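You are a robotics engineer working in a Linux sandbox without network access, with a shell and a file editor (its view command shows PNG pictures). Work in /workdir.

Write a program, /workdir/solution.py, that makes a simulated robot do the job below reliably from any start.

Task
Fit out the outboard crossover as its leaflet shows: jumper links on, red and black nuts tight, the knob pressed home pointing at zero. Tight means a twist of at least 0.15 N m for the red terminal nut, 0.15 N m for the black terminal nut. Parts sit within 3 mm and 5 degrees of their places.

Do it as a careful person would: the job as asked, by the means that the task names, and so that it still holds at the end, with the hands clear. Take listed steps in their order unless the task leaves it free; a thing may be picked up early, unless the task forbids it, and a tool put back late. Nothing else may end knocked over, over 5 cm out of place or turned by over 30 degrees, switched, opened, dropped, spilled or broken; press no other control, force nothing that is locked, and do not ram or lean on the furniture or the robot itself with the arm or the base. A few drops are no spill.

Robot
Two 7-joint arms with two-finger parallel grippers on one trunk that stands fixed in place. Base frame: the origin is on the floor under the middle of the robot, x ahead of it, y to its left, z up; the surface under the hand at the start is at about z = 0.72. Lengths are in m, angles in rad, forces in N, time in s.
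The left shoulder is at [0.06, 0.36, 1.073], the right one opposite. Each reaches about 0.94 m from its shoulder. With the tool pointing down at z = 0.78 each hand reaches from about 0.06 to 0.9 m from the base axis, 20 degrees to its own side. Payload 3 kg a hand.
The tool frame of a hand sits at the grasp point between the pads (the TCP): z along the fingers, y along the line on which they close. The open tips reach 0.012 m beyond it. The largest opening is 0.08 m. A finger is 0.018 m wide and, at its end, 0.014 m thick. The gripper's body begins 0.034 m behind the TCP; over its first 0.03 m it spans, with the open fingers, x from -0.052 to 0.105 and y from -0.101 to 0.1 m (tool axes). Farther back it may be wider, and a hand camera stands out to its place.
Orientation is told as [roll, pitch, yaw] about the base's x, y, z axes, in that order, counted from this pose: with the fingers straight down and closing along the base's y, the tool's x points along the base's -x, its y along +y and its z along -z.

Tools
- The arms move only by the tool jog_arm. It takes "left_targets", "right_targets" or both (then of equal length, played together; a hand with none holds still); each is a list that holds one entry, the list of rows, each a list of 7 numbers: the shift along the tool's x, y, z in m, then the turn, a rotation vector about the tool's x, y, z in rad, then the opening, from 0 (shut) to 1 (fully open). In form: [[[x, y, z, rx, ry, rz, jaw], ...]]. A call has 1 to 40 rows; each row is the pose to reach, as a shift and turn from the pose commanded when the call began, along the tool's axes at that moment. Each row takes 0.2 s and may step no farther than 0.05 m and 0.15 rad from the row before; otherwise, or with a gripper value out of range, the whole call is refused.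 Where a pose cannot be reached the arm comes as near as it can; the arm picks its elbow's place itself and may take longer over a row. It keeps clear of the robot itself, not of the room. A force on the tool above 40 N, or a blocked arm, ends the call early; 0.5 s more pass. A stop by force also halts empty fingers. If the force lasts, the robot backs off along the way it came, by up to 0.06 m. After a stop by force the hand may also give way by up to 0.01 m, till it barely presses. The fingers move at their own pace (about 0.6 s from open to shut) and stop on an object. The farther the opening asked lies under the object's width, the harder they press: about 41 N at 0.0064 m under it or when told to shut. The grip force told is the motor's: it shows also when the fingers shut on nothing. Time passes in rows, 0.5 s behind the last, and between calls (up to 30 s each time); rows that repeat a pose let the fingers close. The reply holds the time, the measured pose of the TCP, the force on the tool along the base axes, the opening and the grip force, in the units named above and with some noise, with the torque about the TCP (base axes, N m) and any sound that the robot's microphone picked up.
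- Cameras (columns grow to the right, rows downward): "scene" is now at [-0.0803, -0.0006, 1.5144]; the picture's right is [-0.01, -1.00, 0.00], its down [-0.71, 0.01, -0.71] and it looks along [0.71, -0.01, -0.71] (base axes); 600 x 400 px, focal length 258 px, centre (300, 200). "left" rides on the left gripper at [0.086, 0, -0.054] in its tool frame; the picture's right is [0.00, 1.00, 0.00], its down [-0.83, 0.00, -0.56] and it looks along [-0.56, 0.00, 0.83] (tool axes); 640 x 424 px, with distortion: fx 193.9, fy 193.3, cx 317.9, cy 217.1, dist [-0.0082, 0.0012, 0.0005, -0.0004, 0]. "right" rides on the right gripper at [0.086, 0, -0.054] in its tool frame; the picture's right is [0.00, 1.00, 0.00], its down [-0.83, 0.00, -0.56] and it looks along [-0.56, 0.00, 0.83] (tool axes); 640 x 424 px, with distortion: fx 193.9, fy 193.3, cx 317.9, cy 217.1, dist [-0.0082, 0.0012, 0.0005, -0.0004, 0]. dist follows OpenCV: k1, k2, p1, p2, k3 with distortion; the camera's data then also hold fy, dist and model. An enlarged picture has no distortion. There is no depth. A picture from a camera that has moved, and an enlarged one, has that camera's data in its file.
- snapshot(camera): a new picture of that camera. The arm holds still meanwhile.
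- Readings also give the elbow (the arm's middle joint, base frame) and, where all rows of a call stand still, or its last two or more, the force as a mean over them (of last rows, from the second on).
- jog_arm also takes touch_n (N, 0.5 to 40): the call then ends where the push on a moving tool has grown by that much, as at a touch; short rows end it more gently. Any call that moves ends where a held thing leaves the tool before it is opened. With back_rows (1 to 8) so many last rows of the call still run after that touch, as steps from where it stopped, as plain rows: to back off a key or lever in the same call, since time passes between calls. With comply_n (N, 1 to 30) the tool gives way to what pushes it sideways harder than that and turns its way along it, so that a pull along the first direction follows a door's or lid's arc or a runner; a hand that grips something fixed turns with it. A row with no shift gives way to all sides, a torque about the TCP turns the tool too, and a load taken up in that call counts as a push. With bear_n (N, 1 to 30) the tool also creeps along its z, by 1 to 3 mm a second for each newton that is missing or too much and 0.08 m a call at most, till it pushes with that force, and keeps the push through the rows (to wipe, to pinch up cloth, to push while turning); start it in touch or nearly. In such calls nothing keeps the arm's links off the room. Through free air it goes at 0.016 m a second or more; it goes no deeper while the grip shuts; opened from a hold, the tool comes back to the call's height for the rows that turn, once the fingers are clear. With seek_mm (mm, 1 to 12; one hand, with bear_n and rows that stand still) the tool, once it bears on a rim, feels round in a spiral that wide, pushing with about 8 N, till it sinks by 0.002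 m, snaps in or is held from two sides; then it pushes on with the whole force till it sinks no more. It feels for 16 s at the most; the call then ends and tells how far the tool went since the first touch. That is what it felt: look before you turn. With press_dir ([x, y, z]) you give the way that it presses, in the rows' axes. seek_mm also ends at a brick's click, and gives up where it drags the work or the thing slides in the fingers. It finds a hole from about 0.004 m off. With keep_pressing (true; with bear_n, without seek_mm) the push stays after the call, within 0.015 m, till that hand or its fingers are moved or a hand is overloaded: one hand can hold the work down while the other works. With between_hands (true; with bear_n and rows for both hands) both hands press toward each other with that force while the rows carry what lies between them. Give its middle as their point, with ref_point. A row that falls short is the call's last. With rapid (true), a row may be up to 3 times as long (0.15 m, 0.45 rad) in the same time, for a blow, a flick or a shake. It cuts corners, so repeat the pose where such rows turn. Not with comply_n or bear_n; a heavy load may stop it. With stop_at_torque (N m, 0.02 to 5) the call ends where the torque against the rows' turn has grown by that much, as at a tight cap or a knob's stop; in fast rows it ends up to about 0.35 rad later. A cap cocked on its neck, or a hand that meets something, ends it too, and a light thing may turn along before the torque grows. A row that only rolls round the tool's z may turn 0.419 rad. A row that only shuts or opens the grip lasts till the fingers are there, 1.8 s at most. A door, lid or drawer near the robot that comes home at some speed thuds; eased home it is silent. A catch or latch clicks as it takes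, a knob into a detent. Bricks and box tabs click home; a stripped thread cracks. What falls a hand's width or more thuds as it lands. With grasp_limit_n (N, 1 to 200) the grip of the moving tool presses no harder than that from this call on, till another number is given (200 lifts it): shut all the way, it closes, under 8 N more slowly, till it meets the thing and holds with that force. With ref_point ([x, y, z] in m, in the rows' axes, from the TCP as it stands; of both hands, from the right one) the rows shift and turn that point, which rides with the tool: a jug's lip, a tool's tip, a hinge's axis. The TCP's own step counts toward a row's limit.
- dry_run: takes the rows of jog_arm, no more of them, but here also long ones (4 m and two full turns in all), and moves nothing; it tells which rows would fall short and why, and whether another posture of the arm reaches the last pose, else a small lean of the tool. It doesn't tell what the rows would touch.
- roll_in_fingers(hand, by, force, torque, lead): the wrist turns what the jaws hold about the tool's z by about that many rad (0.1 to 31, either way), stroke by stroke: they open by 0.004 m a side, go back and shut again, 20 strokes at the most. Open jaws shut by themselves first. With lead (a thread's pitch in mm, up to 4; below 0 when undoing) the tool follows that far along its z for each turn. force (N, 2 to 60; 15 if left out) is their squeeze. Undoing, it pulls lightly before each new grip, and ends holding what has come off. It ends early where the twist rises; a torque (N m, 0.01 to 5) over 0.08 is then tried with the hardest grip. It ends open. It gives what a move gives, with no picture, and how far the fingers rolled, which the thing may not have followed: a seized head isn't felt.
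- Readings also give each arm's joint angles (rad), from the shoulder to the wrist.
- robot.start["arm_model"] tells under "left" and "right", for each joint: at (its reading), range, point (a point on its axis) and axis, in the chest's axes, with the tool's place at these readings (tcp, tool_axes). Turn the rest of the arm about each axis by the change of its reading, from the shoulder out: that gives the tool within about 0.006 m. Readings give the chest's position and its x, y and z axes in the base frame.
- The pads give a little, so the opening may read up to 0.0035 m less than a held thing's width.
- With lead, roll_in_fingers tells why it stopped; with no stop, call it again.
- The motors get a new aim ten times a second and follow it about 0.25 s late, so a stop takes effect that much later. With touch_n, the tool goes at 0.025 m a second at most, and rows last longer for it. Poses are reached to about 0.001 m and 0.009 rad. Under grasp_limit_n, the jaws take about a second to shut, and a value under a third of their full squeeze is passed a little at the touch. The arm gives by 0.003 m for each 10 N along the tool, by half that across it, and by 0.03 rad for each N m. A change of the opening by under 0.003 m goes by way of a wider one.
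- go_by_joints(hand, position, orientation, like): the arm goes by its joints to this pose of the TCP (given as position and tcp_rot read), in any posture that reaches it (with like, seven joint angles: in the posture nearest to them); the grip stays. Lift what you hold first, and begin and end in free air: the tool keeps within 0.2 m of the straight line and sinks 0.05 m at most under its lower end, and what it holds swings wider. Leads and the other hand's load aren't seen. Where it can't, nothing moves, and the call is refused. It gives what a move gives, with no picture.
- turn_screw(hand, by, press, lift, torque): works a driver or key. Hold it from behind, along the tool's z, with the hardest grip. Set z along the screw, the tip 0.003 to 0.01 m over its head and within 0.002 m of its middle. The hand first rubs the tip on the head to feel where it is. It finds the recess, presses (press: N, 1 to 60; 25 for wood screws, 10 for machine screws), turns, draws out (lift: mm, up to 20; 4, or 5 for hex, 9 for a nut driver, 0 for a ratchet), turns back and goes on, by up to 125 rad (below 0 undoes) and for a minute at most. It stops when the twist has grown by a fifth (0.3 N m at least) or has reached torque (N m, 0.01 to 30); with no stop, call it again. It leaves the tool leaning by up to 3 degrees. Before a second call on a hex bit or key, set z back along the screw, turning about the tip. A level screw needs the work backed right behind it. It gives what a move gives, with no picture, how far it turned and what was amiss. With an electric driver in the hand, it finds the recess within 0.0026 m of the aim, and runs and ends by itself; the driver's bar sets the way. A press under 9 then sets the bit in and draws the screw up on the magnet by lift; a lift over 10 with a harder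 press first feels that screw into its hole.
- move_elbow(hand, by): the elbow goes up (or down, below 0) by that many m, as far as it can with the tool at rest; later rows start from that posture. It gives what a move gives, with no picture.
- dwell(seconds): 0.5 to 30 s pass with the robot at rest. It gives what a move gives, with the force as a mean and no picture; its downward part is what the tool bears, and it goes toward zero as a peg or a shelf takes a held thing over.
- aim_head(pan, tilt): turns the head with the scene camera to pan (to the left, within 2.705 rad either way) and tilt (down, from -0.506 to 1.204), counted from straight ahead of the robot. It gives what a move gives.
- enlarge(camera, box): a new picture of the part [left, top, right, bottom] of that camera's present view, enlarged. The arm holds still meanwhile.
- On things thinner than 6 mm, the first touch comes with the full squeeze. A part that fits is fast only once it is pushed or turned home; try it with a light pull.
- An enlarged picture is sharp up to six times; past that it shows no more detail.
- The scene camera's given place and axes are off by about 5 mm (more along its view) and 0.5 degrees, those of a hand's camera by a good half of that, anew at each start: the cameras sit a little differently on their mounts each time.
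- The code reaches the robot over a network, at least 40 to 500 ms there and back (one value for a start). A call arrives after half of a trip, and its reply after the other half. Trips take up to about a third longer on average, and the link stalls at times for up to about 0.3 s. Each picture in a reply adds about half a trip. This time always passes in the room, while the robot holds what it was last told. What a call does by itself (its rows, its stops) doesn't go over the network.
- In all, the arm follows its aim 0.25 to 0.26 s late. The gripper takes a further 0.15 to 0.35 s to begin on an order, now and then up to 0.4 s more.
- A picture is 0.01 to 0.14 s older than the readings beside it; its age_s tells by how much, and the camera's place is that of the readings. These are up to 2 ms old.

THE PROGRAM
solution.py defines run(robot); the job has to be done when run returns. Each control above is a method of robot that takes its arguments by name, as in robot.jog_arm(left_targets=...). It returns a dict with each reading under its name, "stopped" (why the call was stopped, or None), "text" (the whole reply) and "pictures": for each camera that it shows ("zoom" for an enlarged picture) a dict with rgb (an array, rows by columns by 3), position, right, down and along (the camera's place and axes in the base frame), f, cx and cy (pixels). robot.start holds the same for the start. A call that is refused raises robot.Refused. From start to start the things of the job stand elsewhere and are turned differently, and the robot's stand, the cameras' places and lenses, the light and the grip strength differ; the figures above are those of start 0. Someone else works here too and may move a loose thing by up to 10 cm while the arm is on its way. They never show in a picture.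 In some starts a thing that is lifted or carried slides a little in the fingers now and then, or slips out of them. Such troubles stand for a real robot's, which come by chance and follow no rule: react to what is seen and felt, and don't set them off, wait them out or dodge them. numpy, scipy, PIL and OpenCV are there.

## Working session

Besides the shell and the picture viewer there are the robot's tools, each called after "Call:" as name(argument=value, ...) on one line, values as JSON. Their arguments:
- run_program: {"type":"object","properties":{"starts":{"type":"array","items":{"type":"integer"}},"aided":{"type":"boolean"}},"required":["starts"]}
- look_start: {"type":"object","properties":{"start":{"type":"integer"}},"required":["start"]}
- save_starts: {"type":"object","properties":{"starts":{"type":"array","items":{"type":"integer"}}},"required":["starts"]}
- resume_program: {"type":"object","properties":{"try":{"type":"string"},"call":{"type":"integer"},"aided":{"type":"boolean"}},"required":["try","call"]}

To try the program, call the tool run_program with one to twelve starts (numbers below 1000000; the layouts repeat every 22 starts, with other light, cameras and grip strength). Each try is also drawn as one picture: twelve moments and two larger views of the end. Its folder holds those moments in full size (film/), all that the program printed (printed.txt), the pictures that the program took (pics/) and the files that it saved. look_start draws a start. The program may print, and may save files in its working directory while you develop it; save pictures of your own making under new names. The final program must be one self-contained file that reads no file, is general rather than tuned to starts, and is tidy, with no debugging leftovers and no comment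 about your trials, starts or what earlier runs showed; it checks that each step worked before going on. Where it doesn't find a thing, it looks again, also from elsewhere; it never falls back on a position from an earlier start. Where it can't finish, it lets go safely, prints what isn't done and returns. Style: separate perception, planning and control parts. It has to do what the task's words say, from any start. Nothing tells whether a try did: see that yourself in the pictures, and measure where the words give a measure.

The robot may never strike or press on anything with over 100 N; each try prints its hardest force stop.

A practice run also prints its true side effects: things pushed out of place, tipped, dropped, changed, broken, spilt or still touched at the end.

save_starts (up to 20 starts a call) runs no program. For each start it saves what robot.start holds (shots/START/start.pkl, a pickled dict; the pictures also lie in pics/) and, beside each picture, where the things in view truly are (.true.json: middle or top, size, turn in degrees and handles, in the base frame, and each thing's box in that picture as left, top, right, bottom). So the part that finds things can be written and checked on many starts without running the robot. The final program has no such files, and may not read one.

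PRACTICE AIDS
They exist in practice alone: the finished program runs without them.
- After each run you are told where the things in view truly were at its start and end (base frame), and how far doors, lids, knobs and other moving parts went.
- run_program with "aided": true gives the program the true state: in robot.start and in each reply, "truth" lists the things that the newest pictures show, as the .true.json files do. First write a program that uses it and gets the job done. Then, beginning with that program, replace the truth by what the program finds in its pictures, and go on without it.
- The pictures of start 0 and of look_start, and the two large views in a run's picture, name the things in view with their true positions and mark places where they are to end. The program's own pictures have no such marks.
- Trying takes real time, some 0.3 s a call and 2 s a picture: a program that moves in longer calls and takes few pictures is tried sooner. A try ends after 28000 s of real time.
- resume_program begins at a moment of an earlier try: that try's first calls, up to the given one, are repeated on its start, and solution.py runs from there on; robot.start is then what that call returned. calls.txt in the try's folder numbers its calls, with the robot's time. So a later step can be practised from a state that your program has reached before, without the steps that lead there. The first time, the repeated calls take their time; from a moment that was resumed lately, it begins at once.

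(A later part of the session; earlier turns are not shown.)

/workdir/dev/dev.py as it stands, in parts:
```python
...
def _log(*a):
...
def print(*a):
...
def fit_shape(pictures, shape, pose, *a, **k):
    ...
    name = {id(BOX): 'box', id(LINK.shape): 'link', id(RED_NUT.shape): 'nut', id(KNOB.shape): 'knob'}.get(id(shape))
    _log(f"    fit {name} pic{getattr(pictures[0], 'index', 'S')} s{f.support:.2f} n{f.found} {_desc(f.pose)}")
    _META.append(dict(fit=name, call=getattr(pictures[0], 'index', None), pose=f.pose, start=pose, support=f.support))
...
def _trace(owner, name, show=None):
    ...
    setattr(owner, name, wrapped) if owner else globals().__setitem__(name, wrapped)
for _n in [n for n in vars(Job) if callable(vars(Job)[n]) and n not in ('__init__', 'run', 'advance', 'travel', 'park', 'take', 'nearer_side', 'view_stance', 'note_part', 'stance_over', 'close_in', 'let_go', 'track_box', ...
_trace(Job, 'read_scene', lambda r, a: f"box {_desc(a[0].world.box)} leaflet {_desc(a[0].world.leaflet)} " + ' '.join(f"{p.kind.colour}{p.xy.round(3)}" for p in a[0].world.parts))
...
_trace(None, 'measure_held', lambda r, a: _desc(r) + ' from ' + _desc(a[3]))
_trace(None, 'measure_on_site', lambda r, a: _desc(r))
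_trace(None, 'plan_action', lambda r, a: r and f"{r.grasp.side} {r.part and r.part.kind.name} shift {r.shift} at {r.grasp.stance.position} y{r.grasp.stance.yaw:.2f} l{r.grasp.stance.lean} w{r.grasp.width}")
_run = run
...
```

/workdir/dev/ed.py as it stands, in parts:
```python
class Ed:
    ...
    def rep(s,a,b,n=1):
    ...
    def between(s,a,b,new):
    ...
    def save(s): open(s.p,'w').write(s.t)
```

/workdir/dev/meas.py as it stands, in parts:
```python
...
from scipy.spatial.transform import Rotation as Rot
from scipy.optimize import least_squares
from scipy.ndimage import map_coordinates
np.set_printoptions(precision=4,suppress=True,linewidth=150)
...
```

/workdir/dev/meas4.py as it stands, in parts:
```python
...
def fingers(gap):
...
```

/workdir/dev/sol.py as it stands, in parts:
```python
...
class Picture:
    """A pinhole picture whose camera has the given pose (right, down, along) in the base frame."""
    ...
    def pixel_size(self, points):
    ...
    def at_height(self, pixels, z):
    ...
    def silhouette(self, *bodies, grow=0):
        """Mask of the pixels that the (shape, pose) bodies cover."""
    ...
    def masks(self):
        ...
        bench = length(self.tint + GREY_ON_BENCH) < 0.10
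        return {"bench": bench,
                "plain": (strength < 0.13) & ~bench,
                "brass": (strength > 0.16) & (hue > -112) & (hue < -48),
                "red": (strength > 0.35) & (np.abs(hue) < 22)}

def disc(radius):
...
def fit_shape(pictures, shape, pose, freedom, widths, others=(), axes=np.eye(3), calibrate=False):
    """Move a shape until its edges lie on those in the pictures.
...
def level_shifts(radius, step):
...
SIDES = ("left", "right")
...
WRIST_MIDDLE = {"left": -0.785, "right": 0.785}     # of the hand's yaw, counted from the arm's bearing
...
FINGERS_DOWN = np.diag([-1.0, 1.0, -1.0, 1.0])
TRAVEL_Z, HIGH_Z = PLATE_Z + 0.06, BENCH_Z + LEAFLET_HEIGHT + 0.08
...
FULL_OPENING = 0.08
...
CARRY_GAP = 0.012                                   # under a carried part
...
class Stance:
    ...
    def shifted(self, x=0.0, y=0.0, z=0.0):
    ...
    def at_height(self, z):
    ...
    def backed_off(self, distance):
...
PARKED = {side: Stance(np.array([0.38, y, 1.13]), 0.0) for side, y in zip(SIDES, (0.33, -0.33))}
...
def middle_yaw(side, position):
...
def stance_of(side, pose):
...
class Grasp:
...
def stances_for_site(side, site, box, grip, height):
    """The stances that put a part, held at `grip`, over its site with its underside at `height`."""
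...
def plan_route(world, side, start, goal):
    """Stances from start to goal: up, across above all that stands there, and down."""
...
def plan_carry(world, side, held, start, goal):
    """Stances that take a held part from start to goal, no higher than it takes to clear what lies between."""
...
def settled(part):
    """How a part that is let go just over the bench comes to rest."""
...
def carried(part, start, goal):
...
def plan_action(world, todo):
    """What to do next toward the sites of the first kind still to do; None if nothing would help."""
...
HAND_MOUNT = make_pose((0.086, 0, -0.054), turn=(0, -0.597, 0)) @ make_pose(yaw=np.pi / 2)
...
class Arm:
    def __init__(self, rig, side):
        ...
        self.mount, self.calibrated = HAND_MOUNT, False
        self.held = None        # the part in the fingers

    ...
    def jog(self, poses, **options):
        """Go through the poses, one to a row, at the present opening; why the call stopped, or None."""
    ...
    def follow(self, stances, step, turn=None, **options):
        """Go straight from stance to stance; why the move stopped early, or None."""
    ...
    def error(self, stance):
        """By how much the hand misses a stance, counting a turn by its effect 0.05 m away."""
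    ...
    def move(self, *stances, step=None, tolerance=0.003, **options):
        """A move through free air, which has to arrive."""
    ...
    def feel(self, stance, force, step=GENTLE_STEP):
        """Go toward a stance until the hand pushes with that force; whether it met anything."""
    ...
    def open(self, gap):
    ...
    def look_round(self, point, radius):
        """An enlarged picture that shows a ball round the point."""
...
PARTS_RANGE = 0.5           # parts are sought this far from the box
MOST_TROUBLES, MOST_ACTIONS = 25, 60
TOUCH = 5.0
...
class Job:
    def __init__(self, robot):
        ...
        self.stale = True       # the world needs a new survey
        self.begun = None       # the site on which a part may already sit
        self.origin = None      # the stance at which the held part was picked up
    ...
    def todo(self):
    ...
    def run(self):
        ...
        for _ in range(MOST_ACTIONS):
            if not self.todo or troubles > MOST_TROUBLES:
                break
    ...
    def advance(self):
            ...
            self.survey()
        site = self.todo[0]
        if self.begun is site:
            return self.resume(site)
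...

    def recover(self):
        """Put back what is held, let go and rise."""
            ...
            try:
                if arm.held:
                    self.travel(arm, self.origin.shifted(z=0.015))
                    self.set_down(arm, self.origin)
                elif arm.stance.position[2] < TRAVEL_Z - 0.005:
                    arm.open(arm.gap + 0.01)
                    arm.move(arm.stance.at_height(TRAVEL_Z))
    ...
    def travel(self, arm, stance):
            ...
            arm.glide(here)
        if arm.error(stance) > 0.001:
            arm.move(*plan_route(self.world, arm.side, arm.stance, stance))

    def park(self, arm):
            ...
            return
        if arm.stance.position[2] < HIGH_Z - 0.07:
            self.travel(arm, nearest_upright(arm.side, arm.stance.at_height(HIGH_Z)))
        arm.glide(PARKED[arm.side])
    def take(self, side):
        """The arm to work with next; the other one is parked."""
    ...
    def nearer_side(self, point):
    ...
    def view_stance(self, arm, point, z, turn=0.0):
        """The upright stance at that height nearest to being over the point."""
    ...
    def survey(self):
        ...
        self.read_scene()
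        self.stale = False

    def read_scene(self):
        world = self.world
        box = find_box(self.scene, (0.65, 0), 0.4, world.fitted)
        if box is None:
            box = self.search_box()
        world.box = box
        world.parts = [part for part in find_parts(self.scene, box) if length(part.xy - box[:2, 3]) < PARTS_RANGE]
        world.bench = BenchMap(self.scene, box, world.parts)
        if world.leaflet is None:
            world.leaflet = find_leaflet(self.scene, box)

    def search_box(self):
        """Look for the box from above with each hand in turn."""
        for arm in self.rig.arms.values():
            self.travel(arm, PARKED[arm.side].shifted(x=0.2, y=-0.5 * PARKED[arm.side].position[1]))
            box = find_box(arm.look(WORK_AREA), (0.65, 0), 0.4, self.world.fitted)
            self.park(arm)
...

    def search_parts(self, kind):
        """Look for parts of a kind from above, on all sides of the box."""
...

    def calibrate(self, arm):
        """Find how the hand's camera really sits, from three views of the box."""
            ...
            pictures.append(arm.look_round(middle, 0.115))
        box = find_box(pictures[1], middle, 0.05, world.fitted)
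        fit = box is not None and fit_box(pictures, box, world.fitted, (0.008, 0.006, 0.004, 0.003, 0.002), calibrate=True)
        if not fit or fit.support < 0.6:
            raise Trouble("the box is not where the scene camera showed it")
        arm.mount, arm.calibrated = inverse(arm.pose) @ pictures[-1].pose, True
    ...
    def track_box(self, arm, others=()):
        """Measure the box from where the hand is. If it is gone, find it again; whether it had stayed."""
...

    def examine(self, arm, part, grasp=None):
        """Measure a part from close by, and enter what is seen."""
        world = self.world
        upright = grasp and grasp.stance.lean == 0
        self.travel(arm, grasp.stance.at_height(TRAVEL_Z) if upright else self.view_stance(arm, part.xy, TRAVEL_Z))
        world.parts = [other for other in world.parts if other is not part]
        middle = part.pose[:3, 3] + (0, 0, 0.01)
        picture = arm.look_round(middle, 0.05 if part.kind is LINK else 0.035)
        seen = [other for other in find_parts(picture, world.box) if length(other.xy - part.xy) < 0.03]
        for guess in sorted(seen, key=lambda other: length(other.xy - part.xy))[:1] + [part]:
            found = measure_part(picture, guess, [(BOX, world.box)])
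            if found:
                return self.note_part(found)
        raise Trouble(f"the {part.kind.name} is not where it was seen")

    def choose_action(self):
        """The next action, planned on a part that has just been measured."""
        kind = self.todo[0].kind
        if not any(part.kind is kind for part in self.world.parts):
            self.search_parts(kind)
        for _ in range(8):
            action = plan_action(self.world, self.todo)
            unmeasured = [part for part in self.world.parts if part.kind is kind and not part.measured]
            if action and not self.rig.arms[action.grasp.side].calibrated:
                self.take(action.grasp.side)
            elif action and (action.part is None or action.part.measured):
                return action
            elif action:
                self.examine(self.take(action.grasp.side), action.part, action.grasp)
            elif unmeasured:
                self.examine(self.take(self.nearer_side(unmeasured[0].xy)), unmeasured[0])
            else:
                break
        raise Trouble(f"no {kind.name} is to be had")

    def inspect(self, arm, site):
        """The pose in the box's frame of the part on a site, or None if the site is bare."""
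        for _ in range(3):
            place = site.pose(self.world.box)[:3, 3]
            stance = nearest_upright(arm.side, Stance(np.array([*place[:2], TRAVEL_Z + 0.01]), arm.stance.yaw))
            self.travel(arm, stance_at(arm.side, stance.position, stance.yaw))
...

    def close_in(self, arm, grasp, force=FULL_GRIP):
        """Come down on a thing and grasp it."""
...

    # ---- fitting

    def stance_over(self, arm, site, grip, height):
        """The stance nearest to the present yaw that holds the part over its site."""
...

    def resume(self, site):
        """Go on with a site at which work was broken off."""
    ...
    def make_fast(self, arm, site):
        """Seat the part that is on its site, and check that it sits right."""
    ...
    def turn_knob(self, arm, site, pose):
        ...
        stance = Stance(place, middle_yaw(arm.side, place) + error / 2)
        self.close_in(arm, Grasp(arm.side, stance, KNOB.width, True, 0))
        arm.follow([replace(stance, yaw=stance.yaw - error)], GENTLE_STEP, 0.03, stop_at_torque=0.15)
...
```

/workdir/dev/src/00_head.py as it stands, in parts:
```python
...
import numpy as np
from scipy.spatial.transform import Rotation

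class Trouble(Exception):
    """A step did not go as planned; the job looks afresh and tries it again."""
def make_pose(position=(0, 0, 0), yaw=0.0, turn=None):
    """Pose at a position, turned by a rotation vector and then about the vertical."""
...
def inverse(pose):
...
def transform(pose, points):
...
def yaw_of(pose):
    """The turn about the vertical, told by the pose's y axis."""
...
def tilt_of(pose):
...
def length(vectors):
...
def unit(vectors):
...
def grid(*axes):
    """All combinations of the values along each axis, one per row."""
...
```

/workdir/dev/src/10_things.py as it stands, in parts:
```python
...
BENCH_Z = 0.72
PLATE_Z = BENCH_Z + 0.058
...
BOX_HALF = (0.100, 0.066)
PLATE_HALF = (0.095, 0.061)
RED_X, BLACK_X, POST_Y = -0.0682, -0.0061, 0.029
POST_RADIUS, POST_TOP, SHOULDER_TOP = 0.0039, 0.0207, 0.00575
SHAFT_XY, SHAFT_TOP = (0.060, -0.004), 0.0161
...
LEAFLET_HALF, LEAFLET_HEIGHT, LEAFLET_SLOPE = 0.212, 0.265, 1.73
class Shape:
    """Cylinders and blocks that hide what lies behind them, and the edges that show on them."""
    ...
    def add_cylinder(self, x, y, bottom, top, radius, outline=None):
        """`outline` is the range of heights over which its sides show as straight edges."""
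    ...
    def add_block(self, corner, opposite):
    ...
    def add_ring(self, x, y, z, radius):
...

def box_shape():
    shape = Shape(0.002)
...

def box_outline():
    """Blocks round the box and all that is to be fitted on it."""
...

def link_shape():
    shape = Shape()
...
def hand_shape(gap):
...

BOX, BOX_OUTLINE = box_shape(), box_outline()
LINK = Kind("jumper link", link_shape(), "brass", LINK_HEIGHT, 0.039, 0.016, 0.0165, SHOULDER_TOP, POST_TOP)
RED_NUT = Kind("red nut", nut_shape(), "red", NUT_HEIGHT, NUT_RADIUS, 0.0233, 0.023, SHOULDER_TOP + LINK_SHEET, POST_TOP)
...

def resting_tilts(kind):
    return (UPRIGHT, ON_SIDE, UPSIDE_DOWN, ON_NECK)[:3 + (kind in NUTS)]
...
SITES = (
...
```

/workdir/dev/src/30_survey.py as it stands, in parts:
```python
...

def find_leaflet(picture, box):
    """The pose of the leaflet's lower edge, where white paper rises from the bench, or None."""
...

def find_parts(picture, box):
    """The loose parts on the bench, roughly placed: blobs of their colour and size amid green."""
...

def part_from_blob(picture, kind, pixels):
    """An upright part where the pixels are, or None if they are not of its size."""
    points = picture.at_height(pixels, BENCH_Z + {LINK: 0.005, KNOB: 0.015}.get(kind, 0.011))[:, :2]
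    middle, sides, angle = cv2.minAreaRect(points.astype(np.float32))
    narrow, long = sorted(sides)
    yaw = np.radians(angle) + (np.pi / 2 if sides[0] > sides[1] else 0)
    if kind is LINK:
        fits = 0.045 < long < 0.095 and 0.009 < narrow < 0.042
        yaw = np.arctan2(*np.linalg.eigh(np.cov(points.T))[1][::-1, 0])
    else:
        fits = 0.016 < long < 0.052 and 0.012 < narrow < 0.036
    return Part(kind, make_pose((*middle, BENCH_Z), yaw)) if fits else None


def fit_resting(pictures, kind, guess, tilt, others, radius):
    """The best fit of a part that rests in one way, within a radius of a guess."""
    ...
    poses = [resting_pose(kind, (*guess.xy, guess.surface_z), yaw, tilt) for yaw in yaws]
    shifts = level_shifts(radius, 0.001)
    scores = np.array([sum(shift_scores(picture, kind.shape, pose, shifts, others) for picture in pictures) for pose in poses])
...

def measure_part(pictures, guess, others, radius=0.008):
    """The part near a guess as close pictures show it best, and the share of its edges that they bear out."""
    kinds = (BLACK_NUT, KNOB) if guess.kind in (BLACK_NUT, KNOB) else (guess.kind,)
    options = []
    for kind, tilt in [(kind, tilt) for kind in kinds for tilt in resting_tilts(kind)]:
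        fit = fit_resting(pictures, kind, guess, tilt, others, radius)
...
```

```bash
cd /workdir/dev; python3 - <<'P'
from ed import Ed
Ed('00_head.py').rep('from scipy.spatial','from scipy.optimize import least_squares\nfrom scipy.spatial').save()
e=Ed('10_things.py')
e.rep('''def link_shape():''','''def leaflet_shape():
    """A stack of thin blocks along the leaning sheet."""
    shape = Shape()
    for x in np.arange(0, LEAFLET_HEIGHT / LEAFLET_SLOPE, 0.003):
        shape.add_block((x - 0.003, -LEAFLET_HALF, x * LEAFLET_SLOPE), (x + 0.006, LEAFLET_HALF, x * LEAFLET_SLOPE + 0.005))
    return shape


def link_shape():''').rep('BOX, BOX_OUTLINE = box_shape(), box_outline()\n','BOX, BOX_OUTLINE, LEAFLET = box_shape(), box_outline(), leaflet_shape()\n')
e.rep('''def resting_tilts''','''def look_alikes(kind):
    return (BLACK_NUT, KNOB) if kind in (BLACK_NUT, KNOB) else (kind,)


def resting_tilts''').save()

e=Ed('20_vision.py')
e.rep('''        return {"bench": bench,
                "plain": (strength < 0.13) & ~bench,
''','''        light, plain = self.tones[..., 0], (strength < 0.13) & ~bench
        return {"bench": bench,
                "plain": plain,
                "black": plain & (light < np.median(light[bench] if bench.any() else light) - 0.1),
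''').save()

e=Ed('30_survey.py')
e.rep('''def find_leaflet''','''def calibrate_camera(pictures, box, fitted):
    """Correct the pictures' cameras by one shift and turn, so that they agree on the box; its fit, or None."""
    corners = grid(*[(-half, half) for half in PLATE_HALF], (0, POST_TOP))
    seen = []
    for picture in pictures:
        pose = find_box(picture, box[:2, 3], 0.05, fitted)
        if pose is not None:
            fit = fit_shape([picture], BOX, pose, (0.01, 0.01, 0.01, 0.02, 0.02, 0.05),
                            (0.003, 0.002, 0.0015, 0.001, 0.0007), fitted_bodies(pose, fitted))
            seen += [(picture, fit.pose)] * (fit.support > 0.6)
    if len(seen) < 2:
        return None

    def unpacked(values):
        return make_pose(0.004 * values[:3], turn=0.01 * values[3:6]), seen[0][1] @ make_pose((*values[6:8], 0), values[8])

    def misses(values):
        mounting, pose = unpacked(values)
        level = make_pose((*pose[:2, 3], PLATE_Z), yaw_of(pose))
        gaps = [transform(picture.pose @ mounting @ inverse(picture.pose) @ own, corners) - transform(level, corners)
                for picture, own in seen]
        return np.r_[np.ravel(gaps) / 0.002, values[:6]]

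    mounting, pose = unpacked(least_squares(misses, np.zeros(9)).x)
    for picture in pictures:
        picture.pose = picture.pose @ mounting
    return fit_box(pictures, make_pose((*pose[:2, 3], PLATE_Z), yaw_of(pose)), fitted, (0.003, 0.002), calibrate=True)


def find_leaflet''')
e.between('def find_parts','def part_from_blob','''def blobs(mask, millimetre, thinnest):
    """The mask's patches of about a part's size, without what is thinner than so many millimetres."""
    mask = cv2.morphologyEx(mask.astype(np.uint8), cv2.MORPH_CLOSE, disc(millimetre))
    mask = cv2.morphologyEx(mask, cv2.MORPH_OPEN, disc(max(1, millimetre * thinnest / 2)))
    count, labels, stats, _ = cv2.connectedComponentsWithStats(mask)
    return [(labels == label).astype(np.uint8) for label in range(1, count)
            if 120 < stats[label, cv2.CC_STAT_AREA] / millimetre ** 2 < 6000]


def find_parts(picture, box, leaflet):
    """The loose parts on the bench, roughly placed: blobs of their colour and size amid green."""
    masks, light = picture.masks, picture.tones[..., 0]
    covered = picture.silhouette((BOX, box), grow=2) | picture.hand_mask
    paper = picture.silhouette(*[(LEAFLET, leaflet)] * (leaflet is not None), grow=2)
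    millimetre = 0.001 / picture.pixel_size(picture.at_height(picture.size / 2, BENCH_Z))
    parts = []
    for kind, mask in ((LINK, masks["brass"]), (RED_NUT, masks["red"]), (None, masks["plain"] & ~paper),
                       (BLACK_NUT, masks["black"])):
        for blob in blobs(mask & ~covered, millimetre, 2 if kind is LINK else 5):
            around = cv2.dilate(blob, disc(8 * millimetre + 2)) > cv2.dilate(blob, disc(3 * millimetre + 1))
            green = around & ~covered & masks["bench"]
            if green.sum() < max(0.5 * (around & ~covered & ~paper).sum(), 0.2 * around.sum(), 10):
                continue
            lighter = np.median(light[blob > 0]) - np.percentile(light[green], 60)
            part = part_from_blob(picture, kind or (KNOB if lighter > -0.15 else BLACK_NUT), np.argwhere(blob)[:, ::-1])
            if part and not any(length(part.xy - other.xy) < 0.022 for other in parts if other.kind in look_alikes(part.kind)):
                parts.append(part)
    return parts


def find_on_box(picture, box, fitted, kind):
    """A loose part of that kind on the box's plate, roughly placed; or None."""
    known = [(BOX, box), *fitted_bodies(box, fitted)]
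    if kind is KNOB:        # as grey as the plate, so only its edges tell
        tiles = [Part(kind, box @ make_pose(place)) for place in grid((-0.064, 0, 0.064), (-0.032, 0.032), [0])]
        fit = max((fit_resting([picture], kind, tile, tilt, known, 0.033) for tile in tiles for tilt in (UPRIGHT, ON_SIDE)),
                  key=lambda fit: fit.evidence)
        return Part(kind, fit.pose) if fit.support > 0.6 else None
    millimetre = 0.001 / picture.pixel_size(box[:3, 3])
    pixels = grid(*map(np.arange, picture.size[::-1]))[:, ::-1].reshape(*picture.size[::-1], 2)
    plate = (np.abs(transform(inverse(box), picture.at_height(pixels, PLATE_Z))[..., :2]) < PLATE_HALF).all(-1)
    plate &= ~picture.silhouette((POSTS, box), *known[1:], grow=1.5 * millimetre) & ~picture.hand_mask
    light = picture.tones[..., 0]
    mask = picture.masks["plain"] & (light < np.median(light[plate]) - 0.6) if kind is BLACK_NUT else picture.masks[kind.colour]
    patches = sorted(blobs(mask & plate, millimetre, 2 if kind is LINK else 7), key=np.sum)
    if not patches:
        return None
    points = picture.at_height(np.argwhere(sum(patches) if kind is LINK else patches[-1])[:, ::-1], PLATE_Z + 0.011)[:, :2]
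    return Part(kind, make_pose((*cv2.minAreaRect(points.astype(np.float32))[0], PLATE_Z), lengthwise_yaw(points)))


def lengthwise_yaw(points):
    """The yaw of a frame whose y runs along the level points."""
    return np.arctan2(*np.linalg.eigh(np.cov(points.T))[1][::-1, 0])


''')
e.between('def part_from_blob','def fit_resting','''def part_from_blob(picture, kind, pixels):
    """An upright part where the pixels are, or None if they are not of its size."""
    points = picture.at_height(pixels, BENCH_Z + {LINK: 0.005, KNOB: 0.015}.get(kind, 0.011))[:, :2]
    middle, sides, _ = cv2.minAreaRect(points.astype(np.float32))
    narrow, long = sorted(sides)
    if kind is LINK:
        fits = 0.045 < long < 0.095 and 0.009 < narrow < 0.042
    else:
        fits = 0.016 < long < 0.052 and 0.012 < narrow < 0.036
    return Part(kind, make_pose((*middle, BENCH_Z), lengthwise_yaw(points))) if fits else None


''')
e.rep("level_shifts(radius, 0.001)","level_shifts(radius, max(0.001, radius / 22))")
e.rep('''def measure_part(pictures, guess, others, radius=0.008):''','''def measure_part(pictures, guess, others):''')
e.rep('''    kinds = (BLACK_NUT, KNOB) if guess.kind in (BLACK_NUT, KNOB) else (guess.kind,)
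''','''    radius = 0.015 if guess.on_box else 0.008
''').rep("for kind in kinds for tilt","for kind in look_alikes(guess.kind) for tilt")
e.save()
e=Ed('10_things.py')
e.between('def box_shape','def box_outline','''def posts_shape():
    shape = Shape(0.002)
    for x, y in product((RED_X, BLACK_X), (-POST_Y, POST_Y)):
        shape.add_cylinder(x, y, -0.001, 0.0044, 0.0099)
        shape.add_cylinder(x, y, 0, SHOULDER_TOP, 0.0082)
        shape.add_cylinder(x, y, 0, POST_TOP - 0.001, POST_RADIUS, outline=(0.011, POST_TOP - 0.002))
        for z, radius in ((0, 0.0099), (0.0044, 0.0099), (SHOULDER_TOP, 0.0082), (POST_TOP, 0.003)):
            shape.add_ring(x, y, z, radius)
    return shape


def box_shape():
    shape = posts_shape()
    a, b = PLATE_HALF
    shape.add_lines((-a, -b, 0), (a, -b, 0), (a, b, 0), (-a, b, 0), (-a, -b, 0), spacing=0.003)
    shape.add_block((-BOX_HALF[0], -BOX_HALF[1], BENCH_Z - PLATE_Z), (*BOX_HALF, 0))
    shape.add_cylinder(*SHAFT_XY, 0, SHAFT_TOP - 0.001, 0.003, outline=(0.006, SHAFT_TOP - 0.002))
    shape.add_ring(*SHAFT_XY, SHAFT_TOP, 0.002)
    return shape


''').rep('BOX, BOX_OUTLINE, LEAFLET = box_shape(), box_outline(), leaflet_shape()','POSTS, BOX, BOX_OUTLINE, LEAFLET = posts_shape(), box_shape(), box_outline(), leaflet_shape()').save()

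e=Ed('50_control.py')
e.rep("self.held = None        # the part in the fingers","self.held = None        # the part in the fingers, with its pose in the tool frame").save()

e=Ed('60_job.py')
e.rep('MOST_TROUBLES, MOST_ACTIONS = 25, 60','MOST_TROUBLES, MOST_ACTIONS, MOST_SEARCHES = 25, 80, 3')
e.rep('''        self.begun = None       # the site''','''        self.searched = False   # for missing parts, since the last survey
        self.in_vain = 0        # searches in a row that found no part for the next step
        self.mirages = []       # blobs that turned out to be no part
        self.begun = None       # the site''')
e.rep("if not self.todo or troubles > MOST_TROUBLES:","if not self.todo or troubles > MOST_TROUBLES or self.in_vain >= MOST_SEARCHES:")
e.between('''        site = self.todo[0]
        if self.begun is site:''','    def recover','''        if self.begun in self.todo:
            return self.resume(self.begun)
        action = self.choose_action()
        arm = self.take(action.grasp.side)
        if action.part is None:
            self.slide_box(arm, action)
        elif action.goal:
            self.move_part(arm, action)
        else:
            self.pick_up(arm, action.part, action.grasp)
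            self.put_on(arm, action.site)
            self.make_fast(arm, action.site)

''')
e.rep('''                    self.travel(arm, self.origin.shifted(z=0.015))
''','')
e.rep('''        if arm.error(stance) > 0.001:
            arm.move(*plan_route(self.world, arm.side, arm.stance, stance))
''','''        if arm.held:
            arm.move(*plan_carry(self.world, arm.side, arm.held, arm.stance, stance))
        elif arm.error(stance) > 0.001:
            arm.move(*plan_route(self.world, arm.side, arm.stance, stance))
''')
e.rep('''        if arm.stance.position[2] < HIGH_Z - 0.07:
''','''        if self.world.box is None:
            arm.move(arm.stance.at_height(max(arm.stance.position[2], HIGH_Z)))
        elif arm.stance.position[2] < HIGH_Z - 0.07:
''')
e.rep("        self.stale = False\n","        self.stale = self.searched = False\n")
e.between('    def read_scene','    def search_box','''    def read_scene(self):
        world = self.world
        box = find_box(self.scene, (0.65, 0), 0.4, world.fitted)
        world.box = self.search_box() if box is None else box
        if world.leaflet is None:
            world.leaflet = find_leaflet(self.scene, world.box)
        world.parts = []
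        self.note_finds(find_parts(self.scene, world.box, world.leaflet))
        world.bench = BenchMap(self.scene, world.box, world.parts)

''')
e.rep('''            self.travel(arm, PARKED[arm.side].shifted(x=0.2, y=-0.5 * PARKED[arm.side].position[1]))
''','''            arm.move(PARKED[arm.side].shifted(x=0.2, y=-0.5 * PARKED[arm.side].position[1]))
''')
e.between('    def search_parts','    def calibrate','''    def missing_kinds(self):
        wanted, known = [site.kind for site in self.todo], [part.kind for part in self.world.parts]
        return [kind for kind in dict.fromkeys(wanted) if known.count(kind) < wanted.count(kind)]

    def search_parts(self):
        """Look for the missing parts from above: on the box from two sides, then all round it."""
        world = self.world
        middle = world.box[:3, 3]
        views = [(middle, PLATE_Z + 0.13, turn, 0.14) for turn in (0, 1.5)]
        views += [(middle + offset, BENCH_Z + 0.3, 0, 0.24) for offset in grid((0.12, -0.12), (0.12, -0.12, 0.33, -0.33), [0])]
        for point, z, turn, radius in views:
            if not self.missing_kinds():
                break
            arm = self.take(self.nearer_side(point))
            arm.opening = FULL_OPENING
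            self.travel(arm, self.view_stance(arm, point + (0.2 * radius, 0, 0), z, turn * np.sign(WRIST_MIDDLE[arm.side])))
            on_box = point is middle and self.track_box(arm)
            picture = arm.look_round(point, radius)
            self.note_finds(find_parts(picture, world.box, world.leaflet))
            for kind in self.missing_kinds() if on_box else ():
                self.note_finds(filter(None, [find_on_box(picture, world.box, world.fitted, kind)]))
        self.searched = True

    def note_finds(self, parts):
        """Enter those of the roughly placed parts that are new and may be the job's."""
        for part in parts:
            known = [other for other in self.world.parts + self.mirages if other.kind in look_alikes(part.kind)]
            if length(part.xy - self.world.box[:2, 3]) < PARTS_RANGE and all(length(part.xy - other.xy) > 0.02 for other in known):
                self.world.parts.append(part)

    def note_part(self, part):
        """Enter a part in the world, in place of any known part at the same spot."""
        self.world.parts = [other for other in self.world.parts if length(other.xy - part.xy) > 0.016] + [part]

''')
e.between('''        box = find_box(pictures[1]''','''            raise Trouble("the box is not where the scene''','''        fit = calibrate_camera(pictures, world.box, world.fitted)
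        if not fit or fit.support < 0.68:
''')
e.between('    def examine','    def inspect','''    def examine(self, arm, part, grasp=None):
        """Measure a part from close by, and from a second side unless it plainly stands upright."""
        world = self.world
        z, radius = TRAVEL_Z + 0.02 * part.on_box, part.kind.radius + 0.02
        stance = grasp.stance.at_height(z) if grasp and grasp.stance.lean == 0 else self.view_stance(arm, part.xy, z)
        arm.opening = FULL_OPENING
        self.travel(arm, stance)
        world.parts.remove(part)
        others = [(BOX, world.box), *fitted_bodies(world.box, world.fitted)]
        pictures = [arm.look_round(part.middle, radius)]
        near = [other for other in find_parts(pictures[0], world.box, world.leaflet)
                if other.kind in look_alikes(part.kind) and length(other.xy - part.xy) < 0.03 and not part.on_box]
        guess = min(near, key=lambda other: length(other.xy - part.xy), default=part)
        found, support = measure_part(pictures, guess, others)
        if support < 0.8 or not found.upright:
            self.travel(arm, replace(stance, yaw=stance.yaw + np.copysign(1.6, middle_yaw(arm.side, stance.position) - stance.yaw)))
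            pictures.append(arm.look_round(found.middle, radius))
            found, support = measure_part(pictures, found if support > 0.6 else guess, others)
        if support < 0.5:
            self.mirages.append(part)
            raise Trouble(f"the {part.kind.name} is not where it was seen")
        self.note_part(found)

    def choose_action(self):
        """The next action, planned on a part that has just been measured."""
        world, kind = self.world, self.todo[0].kind
        for _ in range(12):
            if self.missing_kinds() and not self.searched:
                self.search_parts()
            action = plan_action(world, self.todo)
            unmeasured = [part for part in world.parts if part.kind is kind and not part.measured]
            if action and not self.rig.arms[action.grasp.side].calibrated:
                self.take(action.grasp.side)
            elif action and (action.part is None or action.part.measured):
                self.in_vain = 0
                return action
            elif action:
                self.examine(self.take(action.grasp.side), action.part, action.grasp)
            elif unmeasured:
                self.examine(self.take(self.nearer_side(unmeasured[0].xy)), unmeasured[0])
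            else:
                break
        self.in_vain, self.mirages = self.in_vain + 1, []
        raise Trouble(f"no {kind.name} is to be had")

''')
e.between('    def close_in','    # ---- fitting','''    def close_in(self, arm, grasp):
        """Come down on a thing and grasp it."""
        arm.opening = grasp.opening
        try:
            self.travel(arm, grasp.stance.backed_off(0.03))
            if arm.feel(grasp.stance, TOUCH) and arm.error(grasp.stance) > 0.003:
                raise Trouble("the fingers met something on the way down")
            arm.move(grasp.stance, tolerance=0.001)
            if grasp.width:
                arm.grasp(grasp.width)
        except Trouble:
            self.world.failed.append(grasp.stance)
            raise
        for part in self.world.parts:
            part.measured = False

    def draw_back(self, arm):
        arm.open(arm.gap + 0.01 * (arm.gap > 0.001))
        arm.move(arm.stance.backed_off(0.03), step=0.015)

    def pick_up(self, arm, part, grasp):
        self.close_in(arm, grasp)
        arm.held, self.origin = part.moved(inverse(grasp.stance.pose)), grasp.stance
        self.world.parts.remove(part)

    def set_down(self, arm, stance):
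        self.travel(arm, stance.shifted(z=CARRY_GAP))
        arm.feel(stance.shifted(z=-0.002), 3)
        self.draw_back(arm)

    def move_part(self, arm, action):
        """Carry a part to another place on the bench, tipping it on the way if it has fallen."""
        self.pick_up(arm, action.part, action.grasp)
        self.set_down(arm, action.goal)
        self.note_part(settled(carried(action.part, action.grasp.stance, action.goal)))

    def measure_box(self, arm):
        self.travel(arm, self.view_stance(arm, self.world.box[:3, 3], PLATE_Z + 0.1))
        self.track_box(arm)

    def slide_box(self, arm, action):
        world, grasp, planned = self.world, action.grasp, self.world.box
        self.measure_box(arm)
        if length(world.box[:3, 3] - planned[:3, 3]) > 0.01:
            return
        start = stance_of(arm.side, world.box @ inverse(planned) @ grasp.stance.pose)
        shift = action.goal.position - grasp.stance.position
        slack = unit(shift) * (0.004 if grasp.width else 0.015)     # by which the box lags behind the hand
        self.close_in(arm, replace(grasp, stance=start))
        stopped = arm.follow([start.shifted(*(shift + slack))], 0.008)
        world.box = make_pose((*(arm.stance.position - start.position - slack)[:2], 0)) @ world.box
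        self.draw_back(arm)
        self.measure_box(arm)
        if stopped or length(world.box[:3, 3] - planned[:3, 3]) < length(shift) / 2:
            world.failed.append(grasp.stance)
            raise Trouble(f"the box would not slide: {stopped or 'it stayed behind'}")

''')
e.between('    def stance_over','    def resume','''    def stance_over(self, arm, site, height):
        """The stance nearest to the present yaw that holds the part over its site."""
        stances = stances_for_site(arm.side, site, self.world.box, arm.held.pose, height)
        if site.kind in NUTS:
            stances = [stance for stance in stances if stance.yaw > middle_yaw(arm.side, stance.position) + 0.4]
        if not stances:
            raise Trouble(f"the place for {site.name} is out of reach")
        return min(stances, key=lambda stance: abs(stance.yaw - arm.stance.yaw))

    def line_up(self, arm, site):
        """Bring the held part just over its post or shaft, measuring the box and the part in the fingers."""
        kind = site.kind
        for _ in range(4):
            self.travel(arm, self.stance_over(arm, site, kind.pin_top + 0.012))
            if not self.track_box(arm, [(kind.shape, arm.pose @ arm.held.pose)]):
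                continue
            picture = arm.look_round(transform(arm.pose @ arm.held.pose, (0, 0, 0.005)), 0.036 if kind is LINK else 0.022)
            grip = measure_held(picture, kind, arm.pose, arm.held.pose)
            if grip is None or tilt_of(FINGERS_DOWN @ grip) > (0.06 if kind in NUTS else 0.15):
                raise Trouble(f"the {kind.name} has turned in the fingers")
            arm.held = Part(kind, grip)
            stance = self.stance_over(arm, site, kind.pin_top + 0.012)
            if arm.error(stance) < 0.005:
                return arm.move(stance, stance.shifted(z=-0.009), step=0.01, tolerance=0.0007)
        raise Trouble(f"the {kind.name} cannot be lined up")

    def put_on(self, arm, site):
        """Lower the held part onto its site, and keep hold of it."""
        kind = site.kind

        def went_on():
            return (arm.pose @ arm.held.pose)[2, 3] - PLATE_Z < kind.pin_top - 0.003

        for attempt in range(3):
            self.line_up(arm, site)
            self.begun = site
            arm.feel(arm.stance.shifted(z=kind.seat_z - kind.pin_top - 0.006), TOUCH, 0.002)
            if not went_on() and attempt:
                arm.jog([arm.aim] * 2, bear_n=6, seek_mm=3)
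            if went_on():
                return
            arm.move(arm.stance.shifted(z=0.012), step=0.01)
        raise Trouble(f"the {kind.name} does not go on")

''')
e.rep("Grasp(arm.side, stance, KNOB.width, True, 0)","Grasp(arm.side, stance, KNOB.width)")
e.save()
t=open('dev.py').read()
t=t.replace('''shift {r.shift} at''','''{r.site and r.site.name} goal {r.goal and (r.goal.position, round(r.goal.yaw,2), r.goal.lean)} at''').replace("w{r.grasp.width}","w{r.grasp.width} play{r.grasp.play}")
t=t.replace("'choose_action', 'calibrate')]","'choose_action', 'calibrate', 'missing_kinds', 'note_finds', 'draw_back', 'swing_back', 'stroke', 'measure_box')]")
t=t.replace('''    _log(f"    fit {name}''','''    if name == 'box' or k.get('axes') is not None or len(a) > 3: _log(f"    fit {name}''')
t=t.replace("_trace(None, 'measure_on_site'","_trace(None, 'measure_part', lambda r, a: f'{len(a[0])} views {r[0].kind.name} s{r[1]:.2f} mid {(r[0].middle*1000).round(1)} yaw {np.degrees(yaw_of(r[0].pose)):.0f} tilt {np.degrees(tilt_of(r[0].pose)):.0f}')\n_trace(None, 'find_on_box', lambda r, a: r and f'{r.kind.name} {r.middle}')\n_trace(None, 'measure_on_site'")
open('dev.py','w').write(t)
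P
./build.sh lib; python3 -m pyflakes sol.py 2>/dev/null; cat > t_cal.py <<'P'
from t_drop import *
import glob,os
from PIL import Image
def pics(run):
    M=pickle.load(open(f'../runs/{run}/meta.pkl','rb')); files=sorted(glob.glob(f'../runs/{run}/pics/*_zoom.png'))
    return {m['call']:(m,files[m['n']-1]) for m in M if 'n' in m},M
def pic(m,f,mount=None):
    return Picture(np.array(Image.open(f).convert('RGB')),m['pose'] if mount is None else m['tool']@mount,m['focal'],m['centre'],(hand_shape(m['gap']),m['tool']))
if __name__=='__main__':
  import re
  for run in sorted(os.listdir('../runs')):
    if run[:3] not in('013','014','018'): continue
    P,M=pics(run); calls=sorted(P); log=open(f'../runs/{run}/log.txt').read()
    for side in SIDES:
        c=[k for k in calls if P[k][0]['side']==side][:3]
        if len(c)<3: continue
        ps=[pic(*P[k],HAND_MOUNT) for k in c]
        box=[m for m in M if m.get('fit')=='box' and m['call']==c[0]][-1]['pose']
        nd=[l for l in log.split('\n') if l.startswith('PRINT Done') or f'pic{c[0]} ' in l]; fitted=SITES[:[i for i,l in enumerate(nd) if 'fit' in l.split()[0]][0]]
        t0=time.time(); f=calibrate_camera(ps,make_pose((0.008,-0.006,0))@box,fitted)
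        if f is None: print(run,side,'NONE'); continue
        d=inverse(HAND_MOUNT)@inverse(P[c[0]][0]['tool'])@ps[0].pose
        print(run,side,len(fitted),f"s{f.support:.2f} old s{[m for m in M if m.get('fit')=='box' and m['call']==c[0]][-1]['support']:.2f}",d[:3,3]*1000,np.degrees(Rotation.from_matrix(d[:3,:3]).as_rotvec()),(f.pose-box)[:2,3]*1000,f"{time.time()-t0:.1f}s")
P
python3 t_cal.py
```

```text
013_start10 left 0 s0.78 old s0.78 [ 0.552  2.982 -6.204] [ 0.079  0.185 -0.235] [0.012 0.006] 1.1s
013_start10 right 2 s0.87 old s0.86 [-3.101 -0.266 -0.187] [-0.062  0.078 -0.069] [ 0.002 -0.004] 0.8s
013_start14 left NONE
013_start14 right 2 s0.83 old s0.78 [ 3.56  -2.232 -0.149] [-0.12  -0.29  -0.017] [-0.002 -0.004] 1.0s
014_start0 left 0 s0.85 old s0.86 [-1.767 -2.281  0.052] [-0.095 -0.14   0.091] [0.011 0.008] 1.2s
014_start0 right 2 s0.91 old s0.90 [ 1.819 -1.221  0.706] [-0.142 -0.426 -0.075] [ 0.01  -0.001] 1.1s
014_start1 left 0 s0.92 old s0.92 [2.435 0.922 2.576] [-0.058 -0.045 -0.032] [-0.005  0.003] 0.9s
014_start11 left 0 s0.87 old s0.86 [-1.375 -1.551 -4.17 ] [-0.038 -0.02   0.004] [0.013 0.018] 0.9s
014_start11 right 1 s0.85 old s0.84 [ 1.611 -2.157  1.745] [-0.31   0.21  -0.292] [ 0.015 -0.015] 0.9s
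014_start12 left 0 s0.89 old s0.89 [-2.65  -0.146  0.584] [-0.227  0.074 -0.342] [-0.002  0.   ] 1.0s
014_start12 right 2 s0.90 old s0.84 [-3.345  0.274  1.316] [-0.202 -0.031 -0.267] [0.012 0.01 ] 0.9s
014_start2 left 0 s0.89 old s0.88 [-1.099  1.572 -0.751] [0.164 0.095 0.039] [-0.001 -0.005] 0.9s
014_start2 right 2 s0.89 old s0.85 [-3.927 -3.451  2.302] [-0.164  0.077  0.409] [ 0.016 -0.004] 0.9s
014_start3 left 0 s0.94 old s0.94 [ 4.344 -0.868  4.948] [ 0.258  0.086 -0.166] [0.009 0.006] 0.9s
014_start3 right 3 s0.82 old s0.78 [-0.771  0.267 -4.496] [ 0.057  0.139 -0.106] [ 0.014 -0.028] 0.9s
014_start4 left 0 s0.89 old s0.89 [-0.768 -0.866 -2.796] [ 0.129  0.099 -0.116] [-0.001 -0.001] 0.9s
014_start4 right 0 s0.84 old s0.83 [-0.377  1.141  2.062] [ 0.139  0.321 -0.04 ] [ 0.    -0.011] 0.9s
014_start5 left 0 s0.85 old s0.85 [-2.008 -0.218  2.046] [-0.494  0.26  -0.074] [ 0.001 -0.004] 0.9s
014_start5 right 2 s0.91 old s0.84 [-3.759 -0.764  1.11 ] [ 0.052 -0.025  0.157] [0.018 0.001] 1.1s
014_start6 left 0 s0.87 old s0.87 [ 0.596 -1.578  4.219] [-0.218 -0.331  0.552] [-0.012 -0.006] 1.0s
014_start6 right 1 s0.81 old s0.62 [2.307 1.31  8.193] [-0.267  0.199 -0.643] [-0.915  4.614] 1.1s
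014_start7 left 0 s0.92 old s0.92 [-0.893 -1.1   -2.948] [-0.147 -0.312 -0.047] [-0.008 -0.002] 1.1s
014_start7 right 0 s0.94 old s0.93 [-1.306  0.564  5.754] [ 0.063 -0.033  0.092] [ 0.003 -0.   ] 1.2s
014_start8 left 0 s0.83 old s0.84 [-2.18   0.582 -0.723] [ 0.241  0.229 -0.398] [0.013 0.026] 1.2s
014_start8 right 1 s0.93 old s0.90 [-0.643 -1.471 -5.013] [-0.301  0.071  0.265] [ 0.034 -0.022] 1.1s
014_start9 left 1 s0.85 old s0.84 [ 0.335 -0.563 -0.177] [-0.119  0.111 -0.102] [0.002 0.001] 1.4s
014_start9 right 0 s0.86 old s0.85 [ 0.168  0.935 -0.811] [-0.027  0.277  0.088] [-0.     0.001] 1.3s
018_start18 left 0 s0.81 old s0.81 [2.333 1.007 0.374] [-0.277  0.16  -0.13 ] [0.005 0.006] 1.3s
018_start2 left 0 s0.89 old s0.89 [-1.434  1.263 -0.702] [0.091 0.098 0.068] [0.006 0.002] 1.4s
```

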